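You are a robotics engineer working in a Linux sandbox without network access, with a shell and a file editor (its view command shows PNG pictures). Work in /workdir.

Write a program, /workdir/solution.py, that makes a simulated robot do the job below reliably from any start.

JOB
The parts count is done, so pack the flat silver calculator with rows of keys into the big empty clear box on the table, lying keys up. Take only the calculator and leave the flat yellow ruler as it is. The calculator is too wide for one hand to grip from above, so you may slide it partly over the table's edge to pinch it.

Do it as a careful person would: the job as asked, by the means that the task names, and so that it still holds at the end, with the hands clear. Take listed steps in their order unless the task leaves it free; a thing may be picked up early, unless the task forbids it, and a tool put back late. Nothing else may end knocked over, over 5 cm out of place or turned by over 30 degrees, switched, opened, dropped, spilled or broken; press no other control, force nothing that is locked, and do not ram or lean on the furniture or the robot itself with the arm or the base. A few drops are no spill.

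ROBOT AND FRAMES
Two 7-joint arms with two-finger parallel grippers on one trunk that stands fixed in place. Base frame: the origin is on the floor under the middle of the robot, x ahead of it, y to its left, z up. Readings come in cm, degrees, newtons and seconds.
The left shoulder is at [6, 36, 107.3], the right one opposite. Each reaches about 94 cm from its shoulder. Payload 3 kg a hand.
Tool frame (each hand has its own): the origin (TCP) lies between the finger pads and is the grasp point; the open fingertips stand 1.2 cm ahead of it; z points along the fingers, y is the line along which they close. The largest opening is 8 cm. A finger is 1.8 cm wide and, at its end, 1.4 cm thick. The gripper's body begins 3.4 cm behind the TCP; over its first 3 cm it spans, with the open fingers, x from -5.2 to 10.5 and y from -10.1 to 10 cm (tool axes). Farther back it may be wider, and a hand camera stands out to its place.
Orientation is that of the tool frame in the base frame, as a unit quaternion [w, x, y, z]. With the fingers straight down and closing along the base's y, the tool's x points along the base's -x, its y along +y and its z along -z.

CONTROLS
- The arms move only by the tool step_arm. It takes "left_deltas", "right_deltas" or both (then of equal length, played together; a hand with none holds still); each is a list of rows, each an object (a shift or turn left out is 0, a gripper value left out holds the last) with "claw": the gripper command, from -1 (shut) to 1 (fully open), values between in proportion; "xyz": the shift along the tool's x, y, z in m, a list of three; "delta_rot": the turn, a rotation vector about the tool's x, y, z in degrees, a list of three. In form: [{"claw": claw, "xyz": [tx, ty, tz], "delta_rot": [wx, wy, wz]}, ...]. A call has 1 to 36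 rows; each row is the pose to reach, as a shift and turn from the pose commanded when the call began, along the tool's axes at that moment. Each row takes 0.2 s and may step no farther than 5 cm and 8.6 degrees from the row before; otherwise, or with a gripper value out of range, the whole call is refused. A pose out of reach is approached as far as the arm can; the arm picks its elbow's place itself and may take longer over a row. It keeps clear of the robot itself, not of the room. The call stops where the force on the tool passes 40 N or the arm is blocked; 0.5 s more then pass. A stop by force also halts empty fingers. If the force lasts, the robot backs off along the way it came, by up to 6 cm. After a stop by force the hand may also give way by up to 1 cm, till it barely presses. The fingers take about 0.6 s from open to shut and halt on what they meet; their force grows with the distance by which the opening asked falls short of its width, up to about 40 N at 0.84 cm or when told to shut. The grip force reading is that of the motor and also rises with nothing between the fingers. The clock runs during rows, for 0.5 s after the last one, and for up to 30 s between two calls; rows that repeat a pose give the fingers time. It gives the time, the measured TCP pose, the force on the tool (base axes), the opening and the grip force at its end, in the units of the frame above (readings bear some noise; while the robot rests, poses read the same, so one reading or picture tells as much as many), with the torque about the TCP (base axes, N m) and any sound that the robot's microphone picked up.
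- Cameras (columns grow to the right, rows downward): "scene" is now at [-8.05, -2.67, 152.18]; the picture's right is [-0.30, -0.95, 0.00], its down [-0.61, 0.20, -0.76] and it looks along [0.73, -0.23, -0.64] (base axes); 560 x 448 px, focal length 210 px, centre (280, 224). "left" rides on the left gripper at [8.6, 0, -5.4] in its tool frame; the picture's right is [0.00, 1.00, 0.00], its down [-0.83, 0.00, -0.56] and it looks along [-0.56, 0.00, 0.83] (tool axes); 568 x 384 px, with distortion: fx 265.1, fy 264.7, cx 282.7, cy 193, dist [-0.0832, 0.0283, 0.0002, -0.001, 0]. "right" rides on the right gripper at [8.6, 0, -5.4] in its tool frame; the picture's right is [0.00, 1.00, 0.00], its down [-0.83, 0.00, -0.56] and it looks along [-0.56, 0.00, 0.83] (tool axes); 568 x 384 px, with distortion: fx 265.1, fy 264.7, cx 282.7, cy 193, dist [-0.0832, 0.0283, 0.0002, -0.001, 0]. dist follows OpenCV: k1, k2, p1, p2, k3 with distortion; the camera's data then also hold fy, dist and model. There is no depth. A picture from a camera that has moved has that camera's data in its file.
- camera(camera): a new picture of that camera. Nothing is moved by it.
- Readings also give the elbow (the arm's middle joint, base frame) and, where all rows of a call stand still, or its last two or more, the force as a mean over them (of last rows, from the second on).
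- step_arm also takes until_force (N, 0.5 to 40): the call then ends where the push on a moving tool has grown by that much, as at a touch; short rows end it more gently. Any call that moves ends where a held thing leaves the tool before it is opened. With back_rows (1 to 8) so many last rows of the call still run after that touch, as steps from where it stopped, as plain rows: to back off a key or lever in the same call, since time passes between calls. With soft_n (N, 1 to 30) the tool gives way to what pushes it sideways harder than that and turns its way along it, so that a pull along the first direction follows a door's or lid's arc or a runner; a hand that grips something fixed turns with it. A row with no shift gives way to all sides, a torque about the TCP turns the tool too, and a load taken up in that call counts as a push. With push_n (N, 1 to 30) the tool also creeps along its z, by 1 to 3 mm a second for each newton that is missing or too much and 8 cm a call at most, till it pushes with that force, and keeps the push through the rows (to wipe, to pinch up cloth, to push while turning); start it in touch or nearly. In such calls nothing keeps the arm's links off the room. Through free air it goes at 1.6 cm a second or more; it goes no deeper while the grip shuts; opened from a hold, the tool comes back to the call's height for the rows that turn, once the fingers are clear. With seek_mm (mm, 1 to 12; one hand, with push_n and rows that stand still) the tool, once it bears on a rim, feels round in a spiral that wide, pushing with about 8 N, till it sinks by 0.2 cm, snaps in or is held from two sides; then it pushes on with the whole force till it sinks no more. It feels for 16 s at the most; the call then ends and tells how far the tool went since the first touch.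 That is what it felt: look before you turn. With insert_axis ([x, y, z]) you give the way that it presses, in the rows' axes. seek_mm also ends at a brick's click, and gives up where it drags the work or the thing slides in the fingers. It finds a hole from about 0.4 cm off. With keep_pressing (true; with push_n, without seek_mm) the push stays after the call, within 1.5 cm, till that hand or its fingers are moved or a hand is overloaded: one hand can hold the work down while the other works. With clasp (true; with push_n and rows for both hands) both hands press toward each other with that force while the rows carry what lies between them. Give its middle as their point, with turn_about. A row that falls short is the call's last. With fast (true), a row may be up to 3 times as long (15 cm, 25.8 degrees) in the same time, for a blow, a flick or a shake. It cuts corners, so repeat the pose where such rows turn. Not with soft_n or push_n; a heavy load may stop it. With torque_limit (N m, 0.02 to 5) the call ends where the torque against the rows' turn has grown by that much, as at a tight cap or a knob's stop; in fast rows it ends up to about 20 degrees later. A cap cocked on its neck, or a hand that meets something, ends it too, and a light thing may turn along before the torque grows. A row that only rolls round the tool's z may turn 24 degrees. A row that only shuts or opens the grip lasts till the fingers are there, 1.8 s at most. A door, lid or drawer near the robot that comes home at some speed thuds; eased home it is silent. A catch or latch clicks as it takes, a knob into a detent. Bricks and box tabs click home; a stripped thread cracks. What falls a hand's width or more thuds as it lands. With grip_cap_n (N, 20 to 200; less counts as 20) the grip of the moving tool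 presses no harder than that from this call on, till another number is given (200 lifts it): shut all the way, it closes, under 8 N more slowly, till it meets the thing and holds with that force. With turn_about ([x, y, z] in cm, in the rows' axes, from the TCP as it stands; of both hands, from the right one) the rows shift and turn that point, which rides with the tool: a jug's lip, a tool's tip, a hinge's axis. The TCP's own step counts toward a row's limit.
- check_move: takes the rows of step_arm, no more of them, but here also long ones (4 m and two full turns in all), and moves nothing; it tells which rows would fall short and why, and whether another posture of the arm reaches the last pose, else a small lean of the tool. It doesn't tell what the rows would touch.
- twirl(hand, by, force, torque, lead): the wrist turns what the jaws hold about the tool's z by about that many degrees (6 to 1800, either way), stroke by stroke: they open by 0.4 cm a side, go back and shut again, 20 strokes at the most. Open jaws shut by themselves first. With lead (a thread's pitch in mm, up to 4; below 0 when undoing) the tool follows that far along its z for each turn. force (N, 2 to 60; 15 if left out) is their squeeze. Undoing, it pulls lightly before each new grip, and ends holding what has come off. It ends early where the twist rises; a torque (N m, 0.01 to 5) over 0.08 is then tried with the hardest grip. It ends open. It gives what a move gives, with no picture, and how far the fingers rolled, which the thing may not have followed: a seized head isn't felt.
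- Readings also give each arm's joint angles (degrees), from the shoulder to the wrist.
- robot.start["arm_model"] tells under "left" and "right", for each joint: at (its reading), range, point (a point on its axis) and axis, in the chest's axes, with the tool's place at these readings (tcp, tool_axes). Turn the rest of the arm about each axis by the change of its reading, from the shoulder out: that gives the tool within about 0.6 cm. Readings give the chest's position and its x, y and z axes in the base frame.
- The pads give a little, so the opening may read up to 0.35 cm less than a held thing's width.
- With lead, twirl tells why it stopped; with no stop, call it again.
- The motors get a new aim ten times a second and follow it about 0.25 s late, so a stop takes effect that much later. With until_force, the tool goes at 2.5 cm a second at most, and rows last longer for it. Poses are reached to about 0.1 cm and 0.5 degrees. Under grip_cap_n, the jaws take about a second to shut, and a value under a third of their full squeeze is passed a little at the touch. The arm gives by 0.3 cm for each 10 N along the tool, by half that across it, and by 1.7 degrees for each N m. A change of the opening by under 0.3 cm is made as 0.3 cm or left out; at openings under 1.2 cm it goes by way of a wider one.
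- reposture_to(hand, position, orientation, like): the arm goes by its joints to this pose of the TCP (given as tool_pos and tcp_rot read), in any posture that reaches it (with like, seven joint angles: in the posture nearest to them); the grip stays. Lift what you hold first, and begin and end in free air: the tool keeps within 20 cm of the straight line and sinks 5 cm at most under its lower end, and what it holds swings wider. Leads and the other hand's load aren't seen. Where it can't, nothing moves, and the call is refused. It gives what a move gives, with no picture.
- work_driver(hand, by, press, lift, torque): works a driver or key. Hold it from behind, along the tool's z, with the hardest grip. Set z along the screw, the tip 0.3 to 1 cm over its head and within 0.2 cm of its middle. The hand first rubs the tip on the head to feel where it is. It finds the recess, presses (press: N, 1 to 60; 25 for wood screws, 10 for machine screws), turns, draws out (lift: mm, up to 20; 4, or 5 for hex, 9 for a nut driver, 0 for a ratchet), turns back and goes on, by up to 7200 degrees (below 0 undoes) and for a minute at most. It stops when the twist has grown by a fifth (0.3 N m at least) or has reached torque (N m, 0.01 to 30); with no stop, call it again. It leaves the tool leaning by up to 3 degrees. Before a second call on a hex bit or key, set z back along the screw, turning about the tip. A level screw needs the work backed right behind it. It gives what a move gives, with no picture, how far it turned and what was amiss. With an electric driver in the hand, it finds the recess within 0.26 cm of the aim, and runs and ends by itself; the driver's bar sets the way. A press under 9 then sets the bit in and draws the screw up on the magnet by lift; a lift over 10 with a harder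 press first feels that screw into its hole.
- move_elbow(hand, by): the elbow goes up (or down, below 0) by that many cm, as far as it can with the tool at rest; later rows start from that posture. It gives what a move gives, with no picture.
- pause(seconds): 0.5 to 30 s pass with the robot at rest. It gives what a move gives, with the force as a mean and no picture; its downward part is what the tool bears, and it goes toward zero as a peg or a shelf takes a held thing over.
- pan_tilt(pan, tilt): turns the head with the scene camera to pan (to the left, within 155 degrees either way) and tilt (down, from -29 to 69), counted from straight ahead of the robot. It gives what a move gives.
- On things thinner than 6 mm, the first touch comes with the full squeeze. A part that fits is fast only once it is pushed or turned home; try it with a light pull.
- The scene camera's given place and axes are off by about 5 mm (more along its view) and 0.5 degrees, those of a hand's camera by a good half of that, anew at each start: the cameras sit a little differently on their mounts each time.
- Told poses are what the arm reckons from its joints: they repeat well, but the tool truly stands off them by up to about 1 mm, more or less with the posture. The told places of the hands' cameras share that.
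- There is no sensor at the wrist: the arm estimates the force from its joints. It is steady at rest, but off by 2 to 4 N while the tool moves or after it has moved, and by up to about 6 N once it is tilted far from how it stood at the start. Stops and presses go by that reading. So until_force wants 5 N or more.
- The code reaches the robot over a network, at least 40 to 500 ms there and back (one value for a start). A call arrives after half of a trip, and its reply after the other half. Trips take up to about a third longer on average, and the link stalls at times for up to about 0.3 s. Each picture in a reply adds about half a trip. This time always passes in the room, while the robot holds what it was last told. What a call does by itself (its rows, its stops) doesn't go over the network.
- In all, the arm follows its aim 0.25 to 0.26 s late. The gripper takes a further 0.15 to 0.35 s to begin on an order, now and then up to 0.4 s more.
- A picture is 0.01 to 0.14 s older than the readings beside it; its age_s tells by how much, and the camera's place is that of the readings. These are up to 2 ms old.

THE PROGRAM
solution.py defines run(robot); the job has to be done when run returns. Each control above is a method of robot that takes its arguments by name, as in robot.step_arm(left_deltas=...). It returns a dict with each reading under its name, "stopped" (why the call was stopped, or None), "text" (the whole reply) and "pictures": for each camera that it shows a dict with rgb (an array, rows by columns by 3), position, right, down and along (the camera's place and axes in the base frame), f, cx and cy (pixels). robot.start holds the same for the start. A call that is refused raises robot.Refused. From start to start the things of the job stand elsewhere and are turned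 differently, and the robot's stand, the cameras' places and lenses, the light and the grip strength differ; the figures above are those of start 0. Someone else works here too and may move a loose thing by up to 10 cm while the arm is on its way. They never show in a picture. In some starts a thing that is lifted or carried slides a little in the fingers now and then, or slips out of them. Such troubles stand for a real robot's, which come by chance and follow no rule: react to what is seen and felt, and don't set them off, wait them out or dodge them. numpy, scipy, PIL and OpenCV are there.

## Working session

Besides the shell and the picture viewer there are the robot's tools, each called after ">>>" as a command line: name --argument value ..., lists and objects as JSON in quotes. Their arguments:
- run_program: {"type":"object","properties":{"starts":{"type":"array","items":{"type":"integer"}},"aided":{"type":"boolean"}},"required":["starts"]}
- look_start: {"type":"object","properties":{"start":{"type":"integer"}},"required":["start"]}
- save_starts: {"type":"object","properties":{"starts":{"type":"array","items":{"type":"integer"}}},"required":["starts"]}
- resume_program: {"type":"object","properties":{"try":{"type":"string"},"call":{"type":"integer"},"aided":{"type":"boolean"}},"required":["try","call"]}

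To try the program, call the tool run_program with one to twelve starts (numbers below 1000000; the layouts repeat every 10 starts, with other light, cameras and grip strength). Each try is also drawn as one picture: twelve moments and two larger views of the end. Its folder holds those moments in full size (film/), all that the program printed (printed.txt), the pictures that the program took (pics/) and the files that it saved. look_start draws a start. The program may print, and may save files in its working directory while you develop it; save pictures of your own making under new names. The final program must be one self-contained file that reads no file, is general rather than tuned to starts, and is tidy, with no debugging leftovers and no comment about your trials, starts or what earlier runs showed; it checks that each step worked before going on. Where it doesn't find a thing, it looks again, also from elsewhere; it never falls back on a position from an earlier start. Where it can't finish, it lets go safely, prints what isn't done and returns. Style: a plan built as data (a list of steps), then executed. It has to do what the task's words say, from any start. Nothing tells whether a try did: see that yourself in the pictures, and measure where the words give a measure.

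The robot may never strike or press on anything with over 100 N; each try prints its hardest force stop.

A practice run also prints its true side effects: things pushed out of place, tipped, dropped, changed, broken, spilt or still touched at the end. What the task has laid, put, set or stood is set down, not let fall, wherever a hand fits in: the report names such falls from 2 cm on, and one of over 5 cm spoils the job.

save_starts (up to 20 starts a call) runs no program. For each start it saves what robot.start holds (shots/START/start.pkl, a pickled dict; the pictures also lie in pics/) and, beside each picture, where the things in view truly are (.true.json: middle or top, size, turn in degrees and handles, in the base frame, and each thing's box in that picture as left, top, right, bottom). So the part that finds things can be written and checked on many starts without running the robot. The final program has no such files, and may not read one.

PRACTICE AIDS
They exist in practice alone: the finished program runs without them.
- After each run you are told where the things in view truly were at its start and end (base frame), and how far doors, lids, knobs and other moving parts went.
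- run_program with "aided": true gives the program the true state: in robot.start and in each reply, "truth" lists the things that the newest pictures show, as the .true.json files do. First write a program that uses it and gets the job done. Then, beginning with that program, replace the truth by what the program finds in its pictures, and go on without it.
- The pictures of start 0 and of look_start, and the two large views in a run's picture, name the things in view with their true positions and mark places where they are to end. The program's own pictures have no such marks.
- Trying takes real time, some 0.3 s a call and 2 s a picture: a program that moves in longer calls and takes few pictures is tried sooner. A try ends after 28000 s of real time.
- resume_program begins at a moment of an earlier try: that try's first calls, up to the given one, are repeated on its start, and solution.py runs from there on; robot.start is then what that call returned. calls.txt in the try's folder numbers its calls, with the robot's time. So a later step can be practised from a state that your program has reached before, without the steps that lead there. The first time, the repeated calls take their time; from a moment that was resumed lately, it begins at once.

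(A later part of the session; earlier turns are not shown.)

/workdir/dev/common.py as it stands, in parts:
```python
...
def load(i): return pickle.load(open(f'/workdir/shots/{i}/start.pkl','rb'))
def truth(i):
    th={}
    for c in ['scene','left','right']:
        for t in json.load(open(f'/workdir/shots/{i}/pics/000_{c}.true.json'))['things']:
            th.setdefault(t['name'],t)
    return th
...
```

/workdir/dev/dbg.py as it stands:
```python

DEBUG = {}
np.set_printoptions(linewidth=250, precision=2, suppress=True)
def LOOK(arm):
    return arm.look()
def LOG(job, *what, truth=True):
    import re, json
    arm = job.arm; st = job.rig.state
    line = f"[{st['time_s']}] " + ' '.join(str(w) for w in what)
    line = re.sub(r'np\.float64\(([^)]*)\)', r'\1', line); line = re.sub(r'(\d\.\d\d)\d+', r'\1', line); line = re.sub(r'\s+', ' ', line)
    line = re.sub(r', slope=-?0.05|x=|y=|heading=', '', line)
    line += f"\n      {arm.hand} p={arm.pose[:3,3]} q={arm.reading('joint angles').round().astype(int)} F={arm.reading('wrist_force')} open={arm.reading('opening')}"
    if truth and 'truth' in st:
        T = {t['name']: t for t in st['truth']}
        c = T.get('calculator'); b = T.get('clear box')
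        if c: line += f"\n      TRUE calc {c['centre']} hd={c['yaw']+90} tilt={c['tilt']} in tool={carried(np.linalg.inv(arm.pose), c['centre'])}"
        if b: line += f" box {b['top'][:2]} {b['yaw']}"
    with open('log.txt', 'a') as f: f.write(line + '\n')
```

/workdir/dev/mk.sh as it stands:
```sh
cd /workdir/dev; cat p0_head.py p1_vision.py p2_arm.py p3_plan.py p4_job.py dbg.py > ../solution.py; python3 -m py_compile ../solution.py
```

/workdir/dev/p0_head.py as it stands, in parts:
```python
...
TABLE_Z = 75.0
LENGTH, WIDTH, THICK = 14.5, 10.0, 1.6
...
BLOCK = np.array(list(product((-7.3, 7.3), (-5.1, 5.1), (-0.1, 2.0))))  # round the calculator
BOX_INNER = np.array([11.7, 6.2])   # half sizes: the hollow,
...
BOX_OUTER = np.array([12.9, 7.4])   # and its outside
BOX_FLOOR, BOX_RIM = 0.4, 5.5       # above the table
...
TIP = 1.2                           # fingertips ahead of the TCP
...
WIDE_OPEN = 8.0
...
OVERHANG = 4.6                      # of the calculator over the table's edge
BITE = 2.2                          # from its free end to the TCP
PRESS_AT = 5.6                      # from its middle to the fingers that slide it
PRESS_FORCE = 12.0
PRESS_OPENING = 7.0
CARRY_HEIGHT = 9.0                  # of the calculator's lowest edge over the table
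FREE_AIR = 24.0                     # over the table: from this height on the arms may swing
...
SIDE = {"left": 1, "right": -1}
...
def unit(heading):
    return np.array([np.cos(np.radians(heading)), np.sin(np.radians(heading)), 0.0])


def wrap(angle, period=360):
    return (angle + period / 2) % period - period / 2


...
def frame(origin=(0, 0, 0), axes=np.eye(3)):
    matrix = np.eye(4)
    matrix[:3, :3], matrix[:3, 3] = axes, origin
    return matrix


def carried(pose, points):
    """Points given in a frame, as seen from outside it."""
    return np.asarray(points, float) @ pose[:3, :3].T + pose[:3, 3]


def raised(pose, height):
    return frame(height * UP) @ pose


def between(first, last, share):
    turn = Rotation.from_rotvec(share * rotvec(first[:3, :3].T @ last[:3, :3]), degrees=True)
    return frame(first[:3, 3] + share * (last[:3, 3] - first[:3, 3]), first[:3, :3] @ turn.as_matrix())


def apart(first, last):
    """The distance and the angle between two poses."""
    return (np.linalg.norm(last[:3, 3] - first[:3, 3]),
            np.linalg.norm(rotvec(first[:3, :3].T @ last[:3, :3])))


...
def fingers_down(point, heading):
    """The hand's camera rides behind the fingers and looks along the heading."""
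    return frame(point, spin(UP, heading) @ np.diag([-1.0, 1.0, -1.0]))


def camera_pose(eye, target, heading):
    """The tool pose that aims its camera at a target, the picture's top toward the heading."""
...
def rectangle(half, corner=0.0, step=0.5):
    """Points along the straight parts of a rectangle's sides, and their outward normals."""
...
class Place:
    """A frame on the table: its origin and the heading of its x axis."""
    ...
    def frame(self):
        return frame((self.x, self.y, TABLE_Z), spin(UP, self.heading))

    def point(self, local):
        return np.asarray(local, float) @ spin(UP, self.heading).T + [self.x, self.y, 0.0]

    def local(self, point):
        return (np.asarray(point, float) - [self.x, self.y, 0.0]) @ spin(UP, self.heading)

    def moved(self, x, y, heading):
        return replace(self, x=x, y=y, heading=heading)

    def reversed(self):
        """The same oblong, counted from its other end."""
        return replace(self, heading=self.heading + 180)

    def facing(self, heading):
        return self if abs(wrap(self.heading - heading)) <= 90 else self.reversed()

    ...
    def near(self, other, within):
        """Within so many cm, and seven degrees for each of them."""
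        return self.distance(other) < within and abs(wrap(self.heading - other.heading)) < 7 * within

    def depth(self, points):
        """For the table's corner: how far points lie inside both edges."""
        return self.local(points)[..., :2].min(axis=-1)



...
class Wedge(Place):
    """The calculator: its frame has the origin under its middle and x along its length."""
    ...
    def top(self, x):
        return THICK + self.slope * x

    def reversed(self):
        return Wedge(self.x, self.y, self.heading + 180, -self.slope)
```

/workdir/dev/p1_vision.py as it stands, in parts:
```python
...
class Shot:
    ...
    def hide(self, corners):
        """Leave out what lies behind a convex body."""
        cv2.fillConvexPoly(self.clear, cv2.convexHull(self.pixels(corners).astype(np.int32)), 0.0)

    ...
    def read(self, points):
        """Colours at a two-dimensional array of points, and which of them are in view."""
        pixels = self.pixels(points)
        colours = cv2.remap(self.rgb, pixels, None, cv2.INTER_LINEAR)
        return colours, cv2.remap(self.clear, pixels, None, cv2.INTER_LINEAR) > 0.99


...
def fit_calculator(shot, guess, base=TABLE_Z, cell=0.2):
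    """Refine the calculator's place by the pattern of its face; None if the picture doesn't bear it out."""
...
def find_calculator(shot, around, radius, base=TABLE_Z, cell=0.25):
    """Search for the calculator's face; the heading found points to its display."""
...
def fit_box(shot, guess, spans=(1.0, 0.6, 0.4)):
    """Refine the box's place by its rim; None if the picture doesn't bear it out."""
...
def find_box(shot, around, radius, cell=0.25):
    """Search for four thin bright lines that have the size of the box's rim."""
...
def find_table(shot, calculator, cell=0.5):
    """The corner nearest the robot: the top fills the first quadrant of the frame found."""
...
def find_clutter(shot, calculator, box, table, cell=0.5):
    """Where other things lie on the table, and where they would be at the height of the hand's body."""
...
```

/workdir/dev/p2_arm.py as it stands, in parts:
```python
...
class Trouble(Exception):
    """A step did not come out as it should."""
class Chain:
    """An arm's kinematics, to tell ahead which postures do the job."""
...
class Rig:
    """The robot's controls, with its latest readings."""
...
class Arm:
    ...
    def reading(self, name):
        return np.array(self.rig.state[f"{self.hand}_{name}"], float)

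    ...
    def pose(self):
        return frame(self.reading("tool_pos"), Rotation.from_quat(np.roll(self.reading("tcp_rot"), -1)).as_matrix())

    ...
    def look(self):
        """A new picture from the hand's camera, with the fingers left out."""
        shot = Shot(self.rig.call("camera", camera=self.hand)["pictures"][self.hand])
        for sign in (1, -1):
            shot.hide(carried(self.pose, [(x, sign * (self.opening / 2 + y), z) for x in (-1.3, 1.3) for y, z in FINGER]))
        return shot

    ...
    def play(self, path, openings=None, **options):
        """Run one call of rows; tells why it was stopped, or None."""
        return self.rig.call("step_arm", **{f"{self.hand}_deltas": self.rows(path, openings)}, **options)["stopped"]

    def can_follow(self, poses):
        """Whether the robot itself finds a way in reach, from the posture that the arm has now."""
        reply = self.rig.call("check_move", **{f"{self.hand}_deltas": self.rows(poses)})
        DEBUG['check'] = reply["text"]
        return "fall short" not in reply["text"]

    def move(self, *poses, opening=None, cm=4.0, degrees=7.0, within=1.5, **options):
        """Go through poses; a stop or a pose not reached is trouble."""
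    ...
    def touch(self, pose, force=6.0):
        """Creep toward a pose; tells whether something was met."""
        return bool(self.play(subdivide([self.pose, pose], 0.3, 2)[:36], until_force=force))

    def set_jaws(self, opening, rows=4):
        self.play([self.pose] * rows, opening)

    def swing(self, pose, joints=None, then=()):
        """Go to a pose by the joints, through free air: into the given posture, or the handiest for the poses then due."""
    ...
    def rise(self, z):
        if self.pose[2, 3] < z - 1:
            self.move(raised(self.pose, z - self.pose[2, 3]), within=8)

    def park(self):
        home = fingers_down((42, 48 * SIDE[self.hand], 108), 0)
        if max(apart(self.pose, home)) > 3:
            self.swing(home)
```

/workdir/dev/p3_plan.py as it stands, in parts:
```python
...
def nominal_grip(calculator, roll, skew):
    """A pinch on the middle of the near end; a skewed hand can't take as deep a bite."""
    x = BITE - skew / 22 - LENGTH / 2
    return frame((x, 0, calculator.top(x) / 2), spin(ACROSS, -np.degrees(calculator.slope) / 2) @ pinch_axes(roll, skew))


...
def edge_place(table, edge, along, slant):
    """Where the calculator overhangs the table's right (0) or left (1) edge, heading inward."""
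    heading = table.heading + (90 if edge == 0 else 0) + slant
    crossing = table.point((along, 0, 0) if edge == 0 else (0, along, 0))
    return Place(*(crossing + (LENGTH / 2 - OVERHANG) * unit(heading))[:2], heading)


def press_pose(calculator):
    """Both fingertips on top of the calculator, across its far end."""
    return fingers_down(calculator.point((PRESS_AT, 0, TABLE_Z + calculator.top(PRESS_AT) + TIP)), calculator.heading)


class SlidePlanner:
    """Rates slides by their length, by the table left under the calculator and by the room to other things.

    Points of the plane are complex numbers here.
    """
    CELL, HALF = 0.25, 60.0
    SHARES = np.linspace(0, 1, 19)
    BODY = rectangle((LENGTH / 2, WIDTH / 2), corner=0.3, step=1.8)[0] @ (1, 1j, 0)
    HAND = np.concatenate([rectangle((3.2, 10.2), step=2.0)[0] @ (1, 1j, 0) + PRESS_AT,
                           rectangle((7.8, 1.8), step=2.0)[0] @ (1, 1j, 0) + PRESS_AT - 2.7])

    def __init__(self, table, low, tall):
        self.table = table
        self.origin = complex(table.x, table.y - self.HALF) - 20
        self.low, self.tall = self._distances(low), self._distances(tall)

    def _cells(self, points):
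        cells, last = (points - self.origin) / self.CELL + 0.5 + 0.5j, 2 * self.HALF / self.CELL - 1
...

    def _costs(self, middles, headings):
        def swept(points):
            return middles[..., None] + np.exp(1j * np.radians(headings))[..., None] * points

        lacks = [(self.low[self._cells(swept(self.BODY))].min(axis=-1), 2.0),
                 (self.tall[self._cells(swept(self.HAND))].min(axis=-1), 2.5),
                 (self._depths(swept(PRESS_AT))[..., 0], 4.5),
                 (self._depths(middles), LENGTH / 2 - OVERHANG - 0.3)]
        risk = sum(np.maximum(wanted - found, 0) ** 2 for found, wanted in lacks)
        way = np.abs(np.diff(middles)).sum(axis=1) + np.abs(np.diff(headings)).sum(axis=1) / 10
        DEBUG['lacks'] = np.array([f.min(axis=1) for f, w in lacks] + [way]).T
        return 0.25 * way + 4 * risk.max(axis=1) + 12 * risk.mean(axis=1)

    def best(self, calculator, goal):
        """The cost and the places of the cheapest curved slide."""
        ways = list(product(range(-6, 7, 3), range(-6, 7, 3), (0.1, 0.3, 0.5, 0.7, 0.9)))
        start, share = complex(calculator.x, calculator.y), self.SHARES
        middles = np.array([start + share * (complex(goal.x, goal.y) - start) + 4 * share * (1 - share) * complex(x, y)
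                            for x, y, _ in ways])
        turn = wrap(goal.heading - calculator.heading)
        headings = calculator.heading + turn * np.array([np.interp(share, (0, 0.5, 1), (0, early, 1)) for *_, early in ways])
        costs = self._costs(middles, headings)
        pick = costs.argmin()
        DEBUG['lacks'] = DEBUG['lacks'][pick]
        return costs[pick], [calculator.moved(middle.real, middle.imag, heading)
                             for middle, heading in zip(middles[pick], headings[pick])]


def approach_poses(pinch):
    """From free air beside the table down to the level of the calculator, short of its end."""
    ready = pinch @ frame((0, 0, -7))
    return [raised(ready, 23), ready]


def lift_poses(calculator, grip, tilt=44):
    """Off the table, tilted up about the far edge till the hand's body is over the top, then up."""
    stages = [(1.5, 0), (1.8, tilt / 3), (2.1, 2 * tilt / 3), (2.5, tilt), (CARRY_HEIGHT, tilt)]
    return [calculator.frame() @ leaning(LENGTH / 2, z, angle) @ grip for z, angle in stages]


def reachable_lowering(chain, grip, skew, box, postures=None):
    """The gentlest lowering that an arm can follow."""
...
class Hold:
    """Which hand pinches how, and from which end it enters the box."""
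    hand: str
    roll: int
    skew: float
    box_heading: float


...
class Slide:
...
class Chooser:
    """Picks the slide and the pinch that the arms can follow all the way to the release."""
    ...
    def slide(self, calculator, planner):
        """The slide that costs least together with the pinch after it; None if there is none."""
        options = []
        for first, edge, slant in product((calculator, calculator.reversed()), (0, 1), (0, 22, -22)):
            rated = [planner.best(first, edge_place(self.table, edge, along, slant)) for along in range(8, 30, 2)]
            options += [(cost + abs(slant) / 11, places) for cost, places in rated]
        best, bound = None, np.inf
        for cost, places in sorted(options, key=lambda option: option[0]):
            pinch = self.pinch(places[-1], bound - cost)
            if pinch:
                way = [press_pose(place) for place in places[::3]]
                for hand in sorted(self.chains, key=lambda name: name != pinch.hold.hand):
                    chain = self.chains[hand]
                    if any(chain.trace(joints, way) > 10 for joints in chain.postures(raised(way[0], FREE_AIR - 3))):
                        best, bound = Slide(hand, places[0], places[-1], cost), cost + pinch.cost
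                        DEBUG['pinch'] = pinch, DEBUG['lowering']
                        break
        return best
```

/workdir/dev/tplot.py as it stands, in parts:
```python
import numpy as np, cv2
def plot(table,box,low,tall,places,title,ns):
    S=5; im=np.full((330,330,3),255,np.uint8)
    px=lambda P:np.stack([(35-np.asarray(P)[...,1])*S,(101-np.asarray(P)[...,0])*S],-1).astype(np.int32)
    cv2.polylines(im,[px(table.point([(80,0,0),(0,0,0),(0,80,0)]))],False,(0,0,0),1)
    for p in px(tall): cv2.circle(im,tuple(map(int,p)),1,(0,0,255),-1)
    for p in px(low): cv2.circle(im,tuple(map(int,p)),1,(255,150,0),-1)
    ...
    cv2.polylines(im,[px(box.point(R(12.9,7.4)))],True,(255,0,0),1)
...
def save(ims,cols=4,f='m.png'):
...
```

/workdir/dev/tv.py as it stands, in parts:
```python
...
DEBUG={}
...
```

```bash
cd /workdir/dev && cat > p4_job.py <<'E'

# --------------------------------------------------------------------- job

# The hand that looks, its camera's place and the point that it looks at.
VIEWS = (("right", (63, 3, 128), (66, 3, 75)), ("left", (60, 12, 126), (69, 0, 75)),
         ("right", (57, -14, 122), (70, 0, 75)), ("left", (56, 24, 122), (66, 6, 75)))


class Job:
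    """What is known so far, and the steps that the plan is made of."""

    def __init__(self, robot):
        self.rig = Rig(robot)
        self.arm = self.rig.arms["right"]
        self.calculator = self.box = self.table = None
        self.planner = self.chooser = self.push = self.hold = self.lowering = None
        self.barred = []   # holds that the robot found out of reach, with their places
        self.grip = None   # while the calculator is held
        self.way_out = []  # poses that free the fingers
        self.packed = False

    def use(self, hand):
        for other in self.rig.arms.values():
            if other.hand != hand:
                other.park()
        self.arm = self.rig.arms[hand]

    def lies_in_box(self, calculator):
        corners = calculator.point([(x * (LENGTH - 1) / 2, y * (WIDTH - 1) / 2, 0) for x, y in product((1, -1), repeat=2)])
        return (np.abs(self.box.local(corners)[:, :2]) < BOX_INNER + 0.5).all()

    def survey(self):
        calculator = box = None
        for hand, eye, target in VIEWS:
            self.use(hand)
            self.arm.swing(camera_pose(eye, target, 0))
            shot = self.arm.look()
            calculator = calculator or find_calculator(shot, Place(68, 3, 0), 32)
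            box = box or find_box(shot, Place(76, -2, 0), 28)
            if calculator and not self.table:
                self.table = find_table(shot, calculator)
            LOG(self, 'survey', calculator, box, self.table, DEBUG.get('calc'), DEBUG.get('fit'), DEBUG.get('box'), DEBUG.get('boxfit'), DEBUG.get('tablefit'))
            if calculator and box and self.table:
                self.calculator, self.box = calculator, box
                self.packed = self.lies_in_box(calculator)
                self.planner = SlidePlanner(self.table, *find_clutter(shot, calculator, box, self.table))
                return
        missing = [name for name, thing in (("calculator", calculator), ("box", box), ("table's edge", self.table)) if not thing]
        raise Trouble(f"no view shows the {' or the '.join(missing)}")

    def choose(self):
        self.chooser = Chooser(self.rig.arms, self.calculator, self.box, self.table, self.barred)
        self.push = self.chooser.slide(self.calculator, self.planner)
        if self.push is None:
            raise Trouble("neither arm reaches from the table's edge into the box")
        LOG(self, 'method', self.push, DEBUG['pinch'][0].hold, DEBUG['pinch'][1], truth=False)
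        self.use(self.push.hand)

    def see_calculator(self, expected, within):
        """Where the working hand's camera shows the calculator, which has to be near the place expected."""
        found = fit_calculator(self.arm.look(), expected)
        LOG(self, 'see', found, expected, DEBUG['fit'])
        if found is None or not found.near(expected, within):
            raise Trouble("the calculator is not where it was expected")
        return found

    def press(self):
        arm = self.arm
        way = [press_pose(place) for place in self.planner.best(self.push.first, self.push.last)[1]]
        LOG(self, 'slide', DEBUG['lacks'], truth=False)
        arm.swing(raised(way[0], FREE_AIR - 3), then=way[::3])
        arm.move(raised(way[0], 9), opening=PRESS_OPENING)
        self.calculator = self.see_calculator(self.push.first, 2.0)
        contact = press_pose(self.calculator)
        arm.move(raised(contact, 5), raised(contact, 2), cm=2)
        met = arm.touch(raised(contact, -0.8))
        LOG(self, 'touch', met, arm.pose[2, 3] - contact[2, 3], truth=False)
        if not met or abs(arm.pose[2, 3] - contact[2, 3]) > 0.6:
            raise Trouble("the fingers did not meet the calculator's top")
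        self.see_calculator(self.calculator, 1.0)

    def slide(self):
        arm = self.arm
        places = self.planner.best(self.calculator, self.push.last)[1]
        way = [press_pose(place) for place in places]
        arm.play([way[0]] * 3, push_n=PRESS_FORCE)
        arm.move(*way[1:], cm=0.8, degrees=3.5, push_n=PRESS_FORCE)
        arm.move(raised(way[-1], 1.5), cm=0.5)
        arm.move(raised(way[-1], FREE_AIR - 3) @ frame((6, 0, 0)), within=5)
        self.calculator = self.see_calculator(places[-1], 2.0)
        if abs(self.table.depth(self.calculator.point((-LENGTH / 2, 0, 0))) + OVERHANG) > 1.2:
            raise Trouble("it does not stand out over the edge as far as it should")

    def line_up(self):
        while pinch := self.chooser.pinch(self.calculator):
            self.use(pinch.hold.hand)
            self.arm.swing(pinch.way[0], pinch.posture)
            if self.arm.can_follow(pinch.way[1:]):
                self.hold, self.box = pinch.hold, self.box.facing(pinch.hold.box_heading)
                LOG(self, 'lined', pinch.hold, DEBUG['lowering'], truth=False)
                return
            LOG(self, 'barred', pinch.hold, DEBUG['check'], truth=False)
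            self.barred.append((pinch.hold, self.calculator))
        raise Trouble("neither arm reaches from there into the box")

    def pinch_pose(self):
        return raised(self.calculator.frame(), 0.1) @ nominal_grip(self.calculator, self.hold.roll, self.hold.skew)

    def pinch(self):
        arm = self.arm
        arm.move(raised(approach_poses(self.pinch_pose())[1], 12), opening=6)
        seen = self.see_calculator(self.calculator, 1.5)
        self.calculator = seen.moved((seen.x + self.calculator.x) / 2, (seen.y + self.calculator.y) / 2, self.calculator.heading)
        pinch = self.pinch_pose()
        ready = approach_poses(pinch)[1]
        arm.move(ready)
        self.way_out = [ready]
        arm.move(pinch @ frame((0, 0, -4)), cm=1.5)
        if arm.touch(pinch, 8):
            arm.move(arm.pose @ frame((0, 0, -0.3)))
            LOG(self, 'bumped', apart(arm.pose, pinch))
        if apart(arm.pose, pinch)[0] > 1.3:
            raise Trouble("the fingers met something before they were round its end")
        arm.set_jaws(0, 6)
        arm.look()
        LOG(self, 'pinched')
        if not self.holds():
            raise Trouble(f"the jaws shut to {arm.opening:.1f} cm")
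        self.grip = np.linalg.inv(raised(self.calculator.frame(), 0.1)) @ arm.pose

    def holds(self):
        return abs(self.arm.opening - self.calculator.top(BITE - LENGTH / 2)) < 0.45

    def check_hold(self):
        if not self.holds():
            self.grip, self.way_out = None, []
            raise Trouble("it slipped out of the fingers")

    def in_box(self, pose):
        return self.box.frame() @ pose

    def plan_way_in(self):
        self.lowering = reachable_lowering(self.arm.chain, self.grip, self.hold.skew, self.box, [self.arm.reading("joint angles")])
        if self.lowering is None:
            raise Trouble("the box is out of reach")

    def carry(self):
        arm = self.arm
        arm.move(*lift_poses(self.calculator, self.grip), cm=1.5, degrees=4)
        arm.look()
        LOG(self, 'lifted')
        self.check_hold()
        self.plan_way_in()
        arm.move(self.in_box(self.lowering.lookout), cm=2, degrees=5)
        shot = arm.look()
        shot.hide(carried(arm.pose @ np.linalg.inv(self.grip), BLOCK))
        box = fit_box(shot, self.box)
        LOG(self, 'hover', self.lowering.roughness, box, DEBUG['boxfit'])
        self.check_hold()
        if box is None:
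            raise Trouble("the box is not where it was")
        self.box = box

    def feel_floor(self, pose):
        """Come down on the box's floor; the height of the touch tells how far the calculator has slid in the fingers."""
        met = self.arm.touch(raised(pose, -1.0))
        self.arm.look()
        self.check_hold()
        steepness = -(pose @ np.linalg.inv(self.grip))[2, 0]
        slid = (self.arm.pose[2, 3] - pose[2, 3] + 0.1) / steepness
        LOG(self, 'floor', met, slid, np.linalg.inv(self.grip)[:3, 3])
        if not met or not -1.2 < slid < 3.0:
            raise Trouble("its far end did not come down on the box's floor")
        self.grip = frame((-slid, 0, 0)) @ self.grip

    def stand(self):
        arm, probe = self.arm, self.in_box(self.lowering.probe)
        arm.move(raised(probe, CARRY_HEIGHT), raised(probe, BOX_RIM + 1.5), cm=2, degrees=5)
        self.feel_floor(probe)
        self.plan_way_in()
        stand = self.in_box(self.lowering.stand)
        arm.move(raised(arm.pose, 0.9), raised(stand, 0.6), cm=0.6, degrees=2)
        self.feel_floor(stand)

    def lower(self):
        arm, way = self.arm, [self.in_box(pose) for pose in self.lowering.way_down]
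        self.grip, self.way_out = None, [way[-1], self.in_box(self.lowering.away)]
        shares = np.linspace(0, 1, 12)
        arm.play([between(arm.pose, way[0], share ** 2) for share in shares], np.interp(shares, (0, 1), (arm.opening + 0.5, WIDE_OPEN)))
        arm.look()
        LOG(self, 'opened')
        arm.move(*way[1:-2], cm=0.3, degrees=2)
        arm.look()
        LOG(self, 'low')
        arm.move(*way[-2:], cm=0.25)
        self.way_out = self.way_out[1:]
        self.withdraw()

    def inspect(self):
        middle = self.box.point((0, 0, TABLE_Z))
        self.arm.swing(camera_pose(middle + (-14, 0, 40), middle, 0))
        shot = self.arm.look()
        self.box = find_box(shot, self.box, 6) or self.box
        found = find_calculator(shot, self.box, 8, TABLE_Z + BOX_FLOOR)
        LOG(self, 'end', found, DEBUG['calc'], DEBUG['fit'], self.box)
        if found is None or not self.lies_in_box(found):
            raise Trouble("it is not to be seen there")
        self.packed = True

    def put_back(self):
        """Lay the held calculator down where it was taken, along the way that it came."""
        arm, way = self.arm, lift_poses(self.calculator, self.grip)
        passed = int(np.argmin([sum(np.divide(apart(arm.pose, pose), (1, 5))) for pose in way]))
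        if passed == len(way) - 1:
            arm.rise(way[-1][2, 3])
        arm.move(*way[passed::-1], cm=1.5, degrees=4)
        arm.touch(raised(way[0], -1.8))
        self.grip = None

    def withdraw(self):
        """Leave nothing in the hand, and take it up into free air."""
        if self.grip is not None:
            self.put_back()
        if self.arm.opening < PRESS_OPENING - 0.5:
            self.arm.set_jaws(PRESS_OPENING)
        if self.way_out:
            self.arm.move(*self.way_out, cm=1.5, within=4)
            self.way_out = []
        self.arm.rise(TABLE_Z + FREE_AIR)


PLAN = [
    ("find the calculator, the box and the table's edges", Job.survey),
    ("choose where to slide the calculator", Job.choose),
    ("put two fingertips on the calculator", Job.press),
    ("slide the calculator partly over the edge", Job.slide),
    ("bring a hand beside the table", Job.line_up),
    ("pinch the calculator's free end", Job.pinch),
    ("carry the calculator over the box", Job.carry),
    ("stand the calculator's far end in the box", Job.stand),
    ("lower the calculator's near end and let go", Job.lower),
    ("see the calculator lie keys up in the box", Job.inspect),
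]
ATTEMPTS = 6


def run(robot):
    job = Job(robot)
    for _ in range(ATTEMPTS):
        try:
            for aim, step in PLAN:
                step(job)
                if job.packed:
                    print("The calculator lies keys up in the box.")
                    return
        except Trouble as trouble:
            print(f"Could not {aim}: {trouble}.")
            LOG(job, 'TROUBLE', aim, trouble)
            try:
                job.withdraw()
            except Trouble as trouble:
                print(f"Could not withdraw the hand: {trouble}.")
                break
    print("Not done: the calculator is not packed into the box.")
E
cat > tp.py <<'E'
import sys,time
from tv import *
exec(open('p2_arm.py').read()+open('p3_plan.py').read())
np.set_printoptions(linewidth=200,precision=1,suppress=True)
CORN={0:(49.7,7),1:(42.7,7),2:(39.2,10.5),3:(46.3,10.5),4:(46.3,17.6),5:(42.7,7),6:(49.7,14),7:(46.3,10.5),8:(46.3,3.5),9:(39.2,10.5)}
BR={0:(76,18),1:(74.8,23.9),2:(63.4,28.5),3:(71.3,27.8),4:(78.1,34.3),5:(74.8,17.2),6:(88,36),7:(78.2,27.2),8:(84.4,26.4),9:(80,36.2)}
class A: pass
import tplot
s=load(0); arms={}
for h in SIDE: arms[h]=A(); arms[h].chain=Chain(s,h)
def scene(i):
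    th=truth(i)
    c=Wedge(*th['calculator']['centre'][:2],th['calculator']['yaw']+90); b=Place(*th['clear box']['top'][:2],th['clear box']['yaw']); tb=Place(*CORN[i],-45)
    br=Place(*BR[i],45).point(rectangle((13.5,1.8))[0])
    return c,b,tb,br
def solve(i,c,b,tb,br):
    t0=time.time()
    pl=SlidePlanner(tb,np.vstack([br,b.point(rectangle(BOX_OUTER)[0])]),br)
    ch=Chooser(arms,c,b,tb,[]); m=ch.slide(c,pl)
    if m is None: return f'{i} None {c}',None,None
    o=pl.best(m.first,m.last); p,low=DEBUG['pinch']; lacks=DEBUG['lacks']
    t=time.time()-t0
    ok=[ch.pinch(m.last.moved(m.last.x,m.last.y,m.last.heading+d)) is not None for d in (-8,8)]
    return (f'{i} {m.hand[0]}{p.hold.hand[0]} roll {p.hold.roll} skew {p.hold.skew} {np.array(low)} {tb.local([m.last.x,m.last.y,0])[:2]} hd {wrap(m.last.heading):.0f} box {p.hold.box_heading:.0f} slide {m.cost:.1f} turn {o[1][-1].heading-o[1][0].heading:.0f} {lacks} {ok} {t:.1f}s',
       tplot.plot(tb,b,br,br,o[1],f'{i} {m.hand} {o[0]:.0f}',globals()),(m.cost,p.cost,lacks,ok))
def one(i): return solve(i,*scene(i))
if __name__=='__main__':
  from multiprocessing import Pool
  R=Pool(4).map(one,range(10))
  for r in R: print(r[0])
  tplot.save([r[1] for r in R if r[1] is not None])
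E
sh mk.sh; nproc; OMP_NUM_THREADS=1 python3 tp.py
```

```text
2
0 rr roll 1 skew 0 [12.7 29.9] [23.   2.5] hd 67 box 45 slide 20.7 turn 100 [ 1.   0.9  4.4  1.9 17.4] [True, True] 4.1s
1 lr roll 1 skew 0 [12.7 22.5] [15.   2.5] hd 67 box 88 slide 8.0 turn 162 [ 2.4  3.1  5.5  2.5 23.9] [True, True] 11.6s
2 rr roll 1 skew 0 [12.3 19.5] [17.   2.5] hd 67 box 76 slide 7.0 turn 106 [ 4.7  2.6  6.   2.5 20.2] [True, True] 12.3s
3 ll roll -1 skew 0 [12.9 18.9] [2.5 7. ] hd -67 box -93 slide 30.6 turn -25 [ 2.7  0.2  4.8  2.5 11.3] [True, True] 5.0s
4 ll roll -1 skew 15 [19.6 10. ] [20.   2.6] hd 45 box 48 slide 2.9 turn 89 [ 2.1  6.1  4.6  2.6 11.4] [True, True] 10.6s
5 rr roll 1 skew 0 [12.2 18.3] [26.   2.6] hd 45 box 51 slide 5.7 turn 81 [ 2.5  2.1  4.4  2.2 18.7] [True, True] 3.5s
6 lr roll 1 skew 0 [12.1 24.5] [17.   2.5] hd 67 box 65 slide 4.7 turn -5 [ 4.9  6.4  7.6  2.5 10.6] [True, True] 8.1s
7 ll roll -1 skew 15 [20.7 30.7] [2.5 9. ] hd -67 box -32 slide 4.4 turn 32 [3.8 3.1 4.2 2.5 8.2] [True, True] 7.6s
8 rr roll 1 skew 0 [12.1 19.7] [ 2.5 13. ] hd -23 box -26 slide 3.9 turn -3 [7.7 4.5 7.6 2.5 7.5] [True, True] 7.8s
9 rl roll -1 skew 15 [20.  22.6] [20.   2.6] hd 45 box 59 slide 5.6 turn -45 [ 6.8  3.7  4.6  2.6 22.3] [True, True] 16.0s
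```

```bash
cd /workdir; for s in 31 33 34 37; do grep -o "TRUE calc [^=]*=[-0-9.]*" runs/012_start$s/log.txt | uniq | head -3 | tr '\n' ' '; echo; done
cd dev; cat > tr.py <<'E'
from tp import *
def rnd(k):
    r=np.random.default_rng(k); i=k%10; c,b,tb,br=scene(i)
    while True:
        d=r.uniform(4,10)*unit(r.uniform(0,360)); n=c.moved(c.x+d[0],c.y+d[1],c.heading+r.uniform(-10,10))
        P=n.point(rectangle((7.25,5))[0])
        if tb.depth(P).min()<0.5: continue
        if (np.abs(b.local(P)[:,:2])<BOX_OUTER+1).all(1).any(): continue
        if np.linalg.norm(P[:,None,:2]-br[None,:,:2],axis=2).min()<1.5: continue
        return solve(i,n,b,tb,br)
if __name__=='__main__':
  from multiprocessing import Pool
  R=Pool(2).map(rnd,range(int(sys.argv[1])))
  bad=[r for r in R if r[2] is None or min(r[2][2][:2])<1.0 or not all(r[2][3]) or r[2][1]>30]
  for r in bad: print(r[0])
  print(len(bad),'of',len(R))
  tplot.save([r[1] for r in bad if r[1] is not None][:10])
E
time OMP_NUM_THREADS=1 python3 tr.py 80
```

```text
TRUE calc [59.0, 4.7, 76.0] hd=265.0 TRUE calc [62.6, -0.2, 76.0] hd=268.0 TRUE calc [62.6, -0.1, 76.0] hd=268.0 
TRUE calc [54.4, 11.3, 76.0] hd=-42.0 TRUE calc [61.4, 10.2, 76.0] hd=-41.0 TRUE calc [61.5, 10.2, 76.0] hd=-41.0 
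TRUE calc [64.8, 5.7, 76.0] hd=-44.0 TRUE calc [69.1, 11.9, 76.0] hd=-43.0 TRUE calc [69.2, 11.9, 76.0] hd=-43.0 
TRUE calc [57.8, 11.4, 76.0] hd=81.0 TRUE calc [65.5, 15.4, 76.0] hd=80.0 TRUE calc [55.4, 15.9, 76.0] hd=104.0 
1 lr roll 1 skew 0 [13.4 18.3] [26.   2.6] hd 45 box 88 slide 7.2 turn 147 [ 2.   5.5  4.5  2.6 28.7] [False, True] 4.5s
6 lr roll 1 skew 0 [12.1 24.8] [13.   2.5] hd 67 box 65 slide 24.5 turn 4 [ 3.3  0.5  7.6  2.4 15.9] [True, True] 9.2s
1 rr roll 1 skew 0 [13.4 18.3] [26.   2.6] hd 45 box 88 slide 6.9 turn 134 [ 1.8  4.5  6.8  2.6 26.8] [False, True] 4.7s
0 rr roll 1 skew 0 [12.7 30. ] [21.   2.5] hd 67 box 45 slide 53.6 turn -73 [ 1.2  0.   6.   2.2 20.6] [True, True] 5.5s
0 rr roll 1 skew 15 [19.5 13. ] [24.   2.7] hd 45 box 45 slide 15.2 turn 86 [ 0.7  1.8  8.2  2.7 20.2] [True, True] 2.1s
1 rr roll 1 skew 0 [13.4 18.3] [26.   2.6] hd 45 box 88 slide 6.5 turn 134 [ 2.   7.3  4.5  2.6 26. ] [False, True] 4.1s
0 rr roll 1 skew 0 [12.7 30. ] [19.   2.5] hd 67 box 45 slide 44.0 turn -73 [ 1.1  0.2  5.9  1.7 19.6] [True, True] 5.3s
1 lr roll 1 skew 0 [13.4 18.3] [26.   2.6] hd 45 box 88 slide 6.6 turn 140 [ 1.8  6.4  6.   2.6 25.5] [False, True] 4.5s
1 rr roll 1 skew 0 [13.4 18.3] [26.   2.6] hd 45 box 88 slide 8.9 turn 140 [ 1.3  6.1  5.3  2.6 27.8] [False, True] 4.0s
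6 lr roll 1 skew 0 [12.1 24.5] [17.   2.5] hd 67 box 65 slide 29.6 turn 4 [ 3.7  0.2  7.6  2.4 16.4] [True, True] 8.4s
10 of 80
real	3m18.175s
user	6m14.602s
sys	0m14.308s
```

```bash
cd /workdir/dev; python3 - <<'E'
from common import *
t=truth(3); print(t['hand brush'])
E
sed -e 's/^if __name__.*/if 0:/' tr.py > tr2.py; cat >> tr2.py <<'E'
import tp
def alt(k):
    out=[]
    for pa in (5.6,2.2):
        g=tp.__dict__; g['PRESS_AT']=pa
        SlidePlanner.HAND=np.concatenate([rectangle((3.2,10.2),step=2.0)[0]@(1,1j,0)+pa, rectangle((7.8,1.8),step=2.0)[0]@(1,1j,0)+pa-2.7])
        r=rnd(k) if k>=0 else one(-k-1)
        out.append(r)
        if pa==5.6 and r[2] and r[2][2][1]>=1.2: return None
    return out
from multiprocessing import Pool
R=[r for r in Pool(2).map(alt,[-1,-4]+[k for k in range(80) if k%10 in (0,3,6)]) if r]
for r in R: print(r[0][0]); print('   ',r[1][0])
tplot.save([x[1] for r in R[:5] for x in r])
E
OMP_NUM_THREADS=1 python3 tr2.py
```

```text
{'name': 'hand brush', 'centre': [71.3, 27.8, 78.9], 'size': [28.4, 3.6, 7.8], 'yaw': 45.0, 'tilt': 0, 'foot_top_z': [75.0, 82.8], 'handles': [[65.3, 21.8, 81.3]], 'box': [224, 176, 260, 206]}
0 rr roll 1 skew 0 [12.7 29.9] [23.   2.5] hd 67 box 45 slide 20.7 turn 100 [ 1.   0.9  4.4  1.9 17.4] [True, True] 1.9s
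    0 rr roll 1 skew 0 [12.7 30. ] [19.   2.5] hd 67 box 45 slide 10.7 turn -80 [ 1.   2.   4.5  2.5 13.1] [True, True] 3.1s
3 ll roll -1 skew 0 [12.9 18.9] [2.5 7. ] hd -67 box -93 slide 30.6 turn -25 [ 2.7  0.2  4.8  2.5 11.3] [True, True] 2.3s
    3 rr roll 1 skew 0 [12.7 28.6] [13.   2.5] hd 67 box 87 slide 42.8 turn 109 [ 2.   0.   4.   1.8 25.8] [True, True] 4.0s
6 lr roll 1 skew 0 [12.1 24.8] [13.   2.5] hd 67 box 65 slide 24.5 turn 4 [ 3.3  0.5  7.6  2.4 15.9] [True, True] 9.0s
    6 lr roll 1 skew 0 [12.1 24.8] [13.   2.5] hd 67 box 65 slide 6.0 turn 4 [ 3.3  3.7  4.5  2.5 15.9] [True, True] 4.1s
0 rr roll 1 skew 0 [12.7 30. ] [21.   2.5] hd 67 box 45 slide 53.6 turn -73 [ 1.2  0.   6.   2.2 20.6] [True, True] 5.5s
    0 rr roll 1 skew 0 [12.7 30.1] [15.   2.5] hd 67 box 45 slide 9.8 turn -73 [ 1.6  2.1  4.5  2.5 23.2] [True, True] 2.5s
0 rr roll 1 skew 0 [12.7 30. ] [19.   2.5] hd 67 box 45 slide 44.0 turn -73 [ 1.1  0.2  5.9  1.7 19.6] [True, True] 5.5s
    0 rr roll 1 skew 0 [12.7 30. ] [19.   2.5] hd 67 box 45 slide 11.3 turn -73 [ 1.1  2.   4.5  2.5 17.8] [True, True] 3.1s
6 lr roll 1 skew 0 [12.1 24.5] [17.   2.5] hd 67 box 65 slide 29.6 turn 4 [ 3.7  0.2  7.6  2.4 16.4] [True, True] 8.4s
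    6 lr roll 1 skew 0 [12.1 24.6] [15.   2.5] hd 67 box 65 slide 6.0 turn 4 [ 3.7  3.8  4.5  2.5 16.1] [True, True] 4.0s
```

View /workdir/dev/m.png

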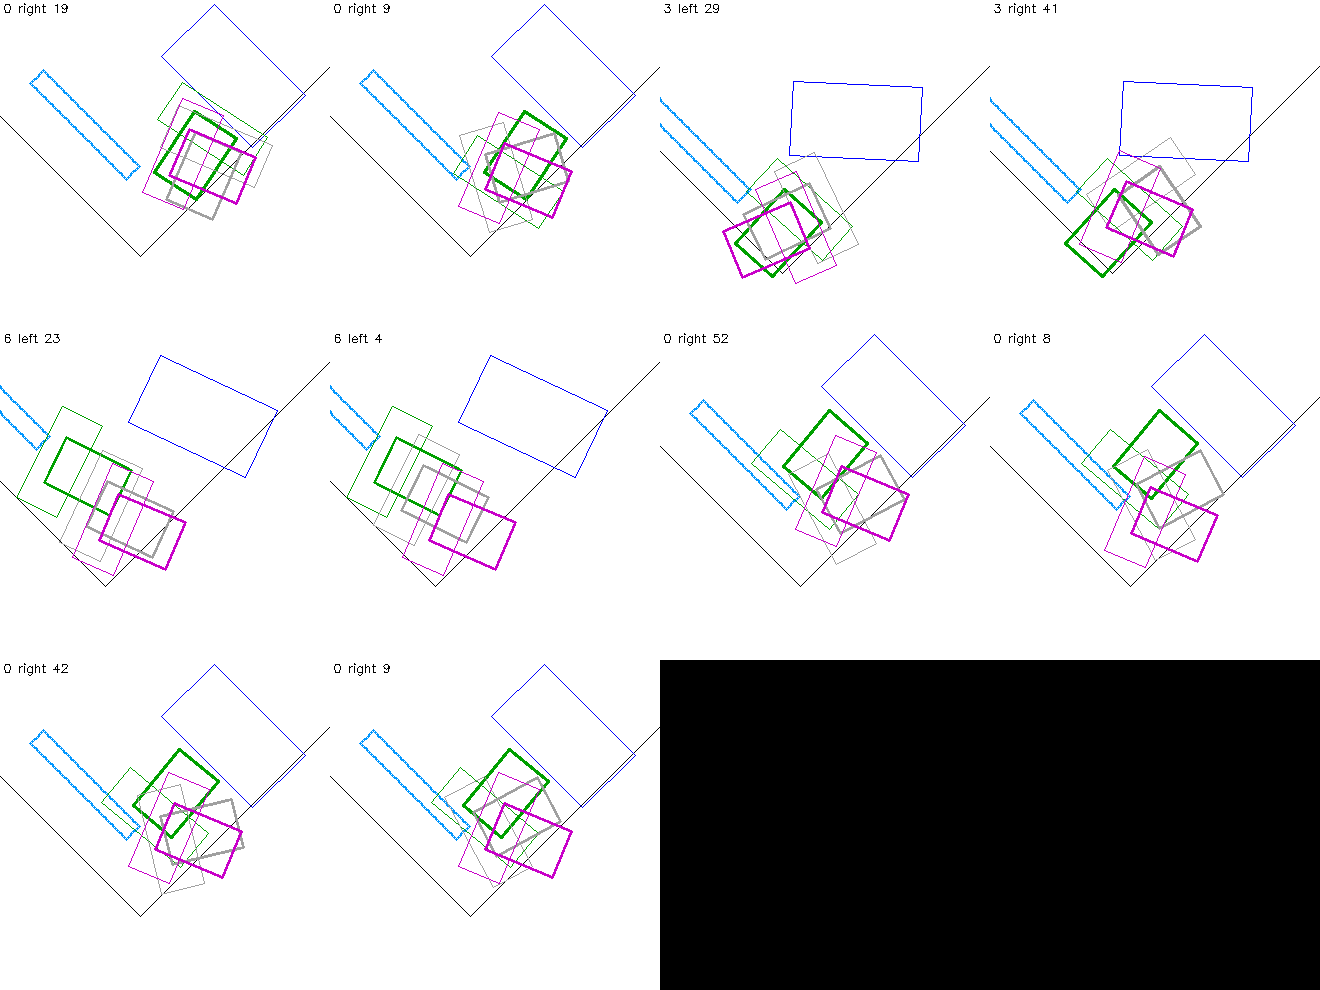

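```bash
cd /workdir/dev && cat > ed.py <<'E'
def sub(f,a,b,n=1):
    s=open(f).read(); assert s.count(a)==n,(f,a,s.count(a)); open(f,'w').write(s.replace(a,b))
def cut(f,a,b,new):
    s=open(f).read(); i=s.index(a); j=s.index(b,i) if b else len(s); open(f,'w').write(s[:i]+new+s[j:])
E
python3 - <<'E'
from ed import *
sub('p0_head.py','PRESS_AT = 5.6                      # from its middle to the fingers that slide it','PRESS_SPOTS = (5.6, 4.0, 2.2)       # from its middle to the fingers that slide it, the best first')
cut('p3_plan.py','def press_pose','class SlidePlanner','''def press_pose(calculator, spot):
    """Both fingertips on top of the calculator, side by side across it."""
    return fingers_down(calculator.point((spot, 0, TABLE_Z + calculator.top(spot) + TIP)), calculator.heading)


''')
sub('p3_plan.py','''@ (1, 1j, 0) + PRESS_AT,
                           rectangle((7.8, 1.8), step=2.0)[0] @ (1, 1j, 0) + PRESS_AT - 2.7])''','''@ (1, 1j, 0),
                           rectangle((7.8, 1.8), step=2.0)[0] @ (1, 1j, 0) - 2.7])''')
sub('p3_plan.py','def _costs(self, middles, headings):','def _costs(self, middles, headings, spot):')
sub('p3_plan.py','swept(self.HAND))','swept(self.HAND + spot))')
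sub('p3_plan.py','swept(PRESS_AT)','swept(spot)')
sub('p3_plan.py','def best(self, calculator, goal):','def best(self, calculator, goal, spot):')
sub('p3_plan.py','self._costs(middles, headings)','self._costs(middles, headings, spot)')
sub('p3_plan.py','    hand: str\n    first: Wedge','    hand: str\n    spot: float\n    first: Wedge')
cut('p3_plan.py','        for first, edge, slant in product(','        best, bound = None, np.inf','''        for first, spot, edge, slant in product((calculator, calculator.reversed()), PRESS_SPOTS, (0, 1), (0, 22, -22)):
            rated = [planner.best(first, edge_place(self.table, edge, along, slant), spot) for along in range(8, 30, 2)]
            options += [(cost + abs(slant) / 11 + 2 * (PRESS_SPOTS[0] - spot), spot, places) for cost, places in rated]
''')
sub('p3_plan.py','for cost, places in sorted(options','for cost, spot, places in sorted(options')
sub('p3_plan.py','press_pose(place) for','press_pose(place, spot) for')
sub('p3_plan.py','Slide(hand, places[0]','Slide(hand, spot, places[0]')
sub('p4_job.py','''        way = [press_pose(place) for place in self.planner.best(self.push.first, self.push.last)[1]]
''','''        way = self.slide_poses(self.push.first)
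''')
sub('p4_job.py','''        places = self.planner.best(self.calculator, self.push.last)[1]
        way = [press_pose(place) for place in places]
''','''        way = self.slide_poses(self.calculator)
''')
sub('p4_job.py','    def press(self):','''    def slide_poses(self, first):
        return [press_pose(place, self.push.spot) for place in self.planner.best(first, self.push.last, self.push.spot)[1]]

    def press(self):''')
sub('p4_job.py','contact = press_pose(self.calculator)','contact = press_pose(self.calculator, self.push.spot)')
sub('p4_job.py','@ frame((6, 0, 0)), within=5)\n        self.calculator = self.see_calculator(places[-1], 2.0)','@ frame((self.push.spot, 0, 0)), within=5)\n        self.calculator = self.see_calculator(self.push.last, 2.0)')
sub('tp.py','o=pl.best(m.first,m.last)','globals()["PRESS_AT"]=m.spot; o=pl.best(m.first,m.last,m.spot)')
sub('tp.py',"{p.hold.hand[0]} roll","{p.hold.hand[0]} {m.spot} roll")
sub('tp.py',"Pool(4)","Pool(2)")
E
OMP_NUM_THREADS=1 python3 tp.py; sh mk.sh; sed -i 's/^PRESS_SPOTS = (5.6, 4.0, 2.2) /PRESS_SPOTS = (2.2,) /' ../solution.py
```

```text
0 rr 4.0 roll 1 skew 0 [12.7 29.9] [23.   2.5] hd 67 box 45 slide 15.4 turn 100 [ 1.   1.8  3.8  1.9 17.4] [True, True] 4.1s
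1 lr 5.6 roll 1 skew 0 [12.7 22.5] [15.   2.5] hd 67 box 88 slide 8.0 turn 162 [ 2.4  3.1  5.5  2.5 23.9] [True, True] 7.8s
2 rr 5.6 roll 1 skew 0 [12.3 19.5] [17.   2.5] hd 67 box 76 slide 7.0 turn 106 [ 4.7  2.6  6.   2.5 20.2] [True, True] 7.7s
3 ll 5.6 roll -1 skew 0 [12.9 18.9] [2.5 7. ] hd -67 box -93 slide 30.6 turn -25 [ 2.7  0.2  4.8  2.5 11.3] [True, True] 3.9s
4 ll 5.6 roll -1 skew 15 [19.6 10. ] [20.   2.6] hd 45 box 48 slide 2.9 turn 89 [ 2.1  6.1  4.6  2.6 11.4] [True, True] 10.0s
5 rr 5.6 roll 1 skew 0 [12.2 18.3] [26.   2.6] hd 45 box 51 slide 5.7 turn 81 [ 2.5  2.1  4.4  2.2 18.7] [True, True] 3.1s
6 lr 5.6 roll 1 skew 0 [12.1 24.5] [17.   2.5] hd 67 box 65 slide 4.7 turn -5 [ 4.9  6.4  7.6  2.5 10.6] [True, True] 5.5s
7 ll 5.6 roll -1 skew 15 [20.7 30.7] [2.5 9. ] hd -67 box -32 slide 4.4 turn 32 [3.8 3.1 4.2 2.5 8.2] [True, True] 7.7s
8 rr 5.6 roll 1 skew 0 [12.1 19.7] [ 2.5 13. ] hd -23 box -26 slide 3.9 turn -3 [7.7 4.5 7.6 2.5 7.5] [True, True] 5.7s
9 rl 5.6 roll -1 skew 15 [20.  22.6] [20.   2.6] hd 45 box 59 slide 5.6 turn -45 [ 6.8  3.7  4.6  2.6 22.3] [True, True] 21.3s
```

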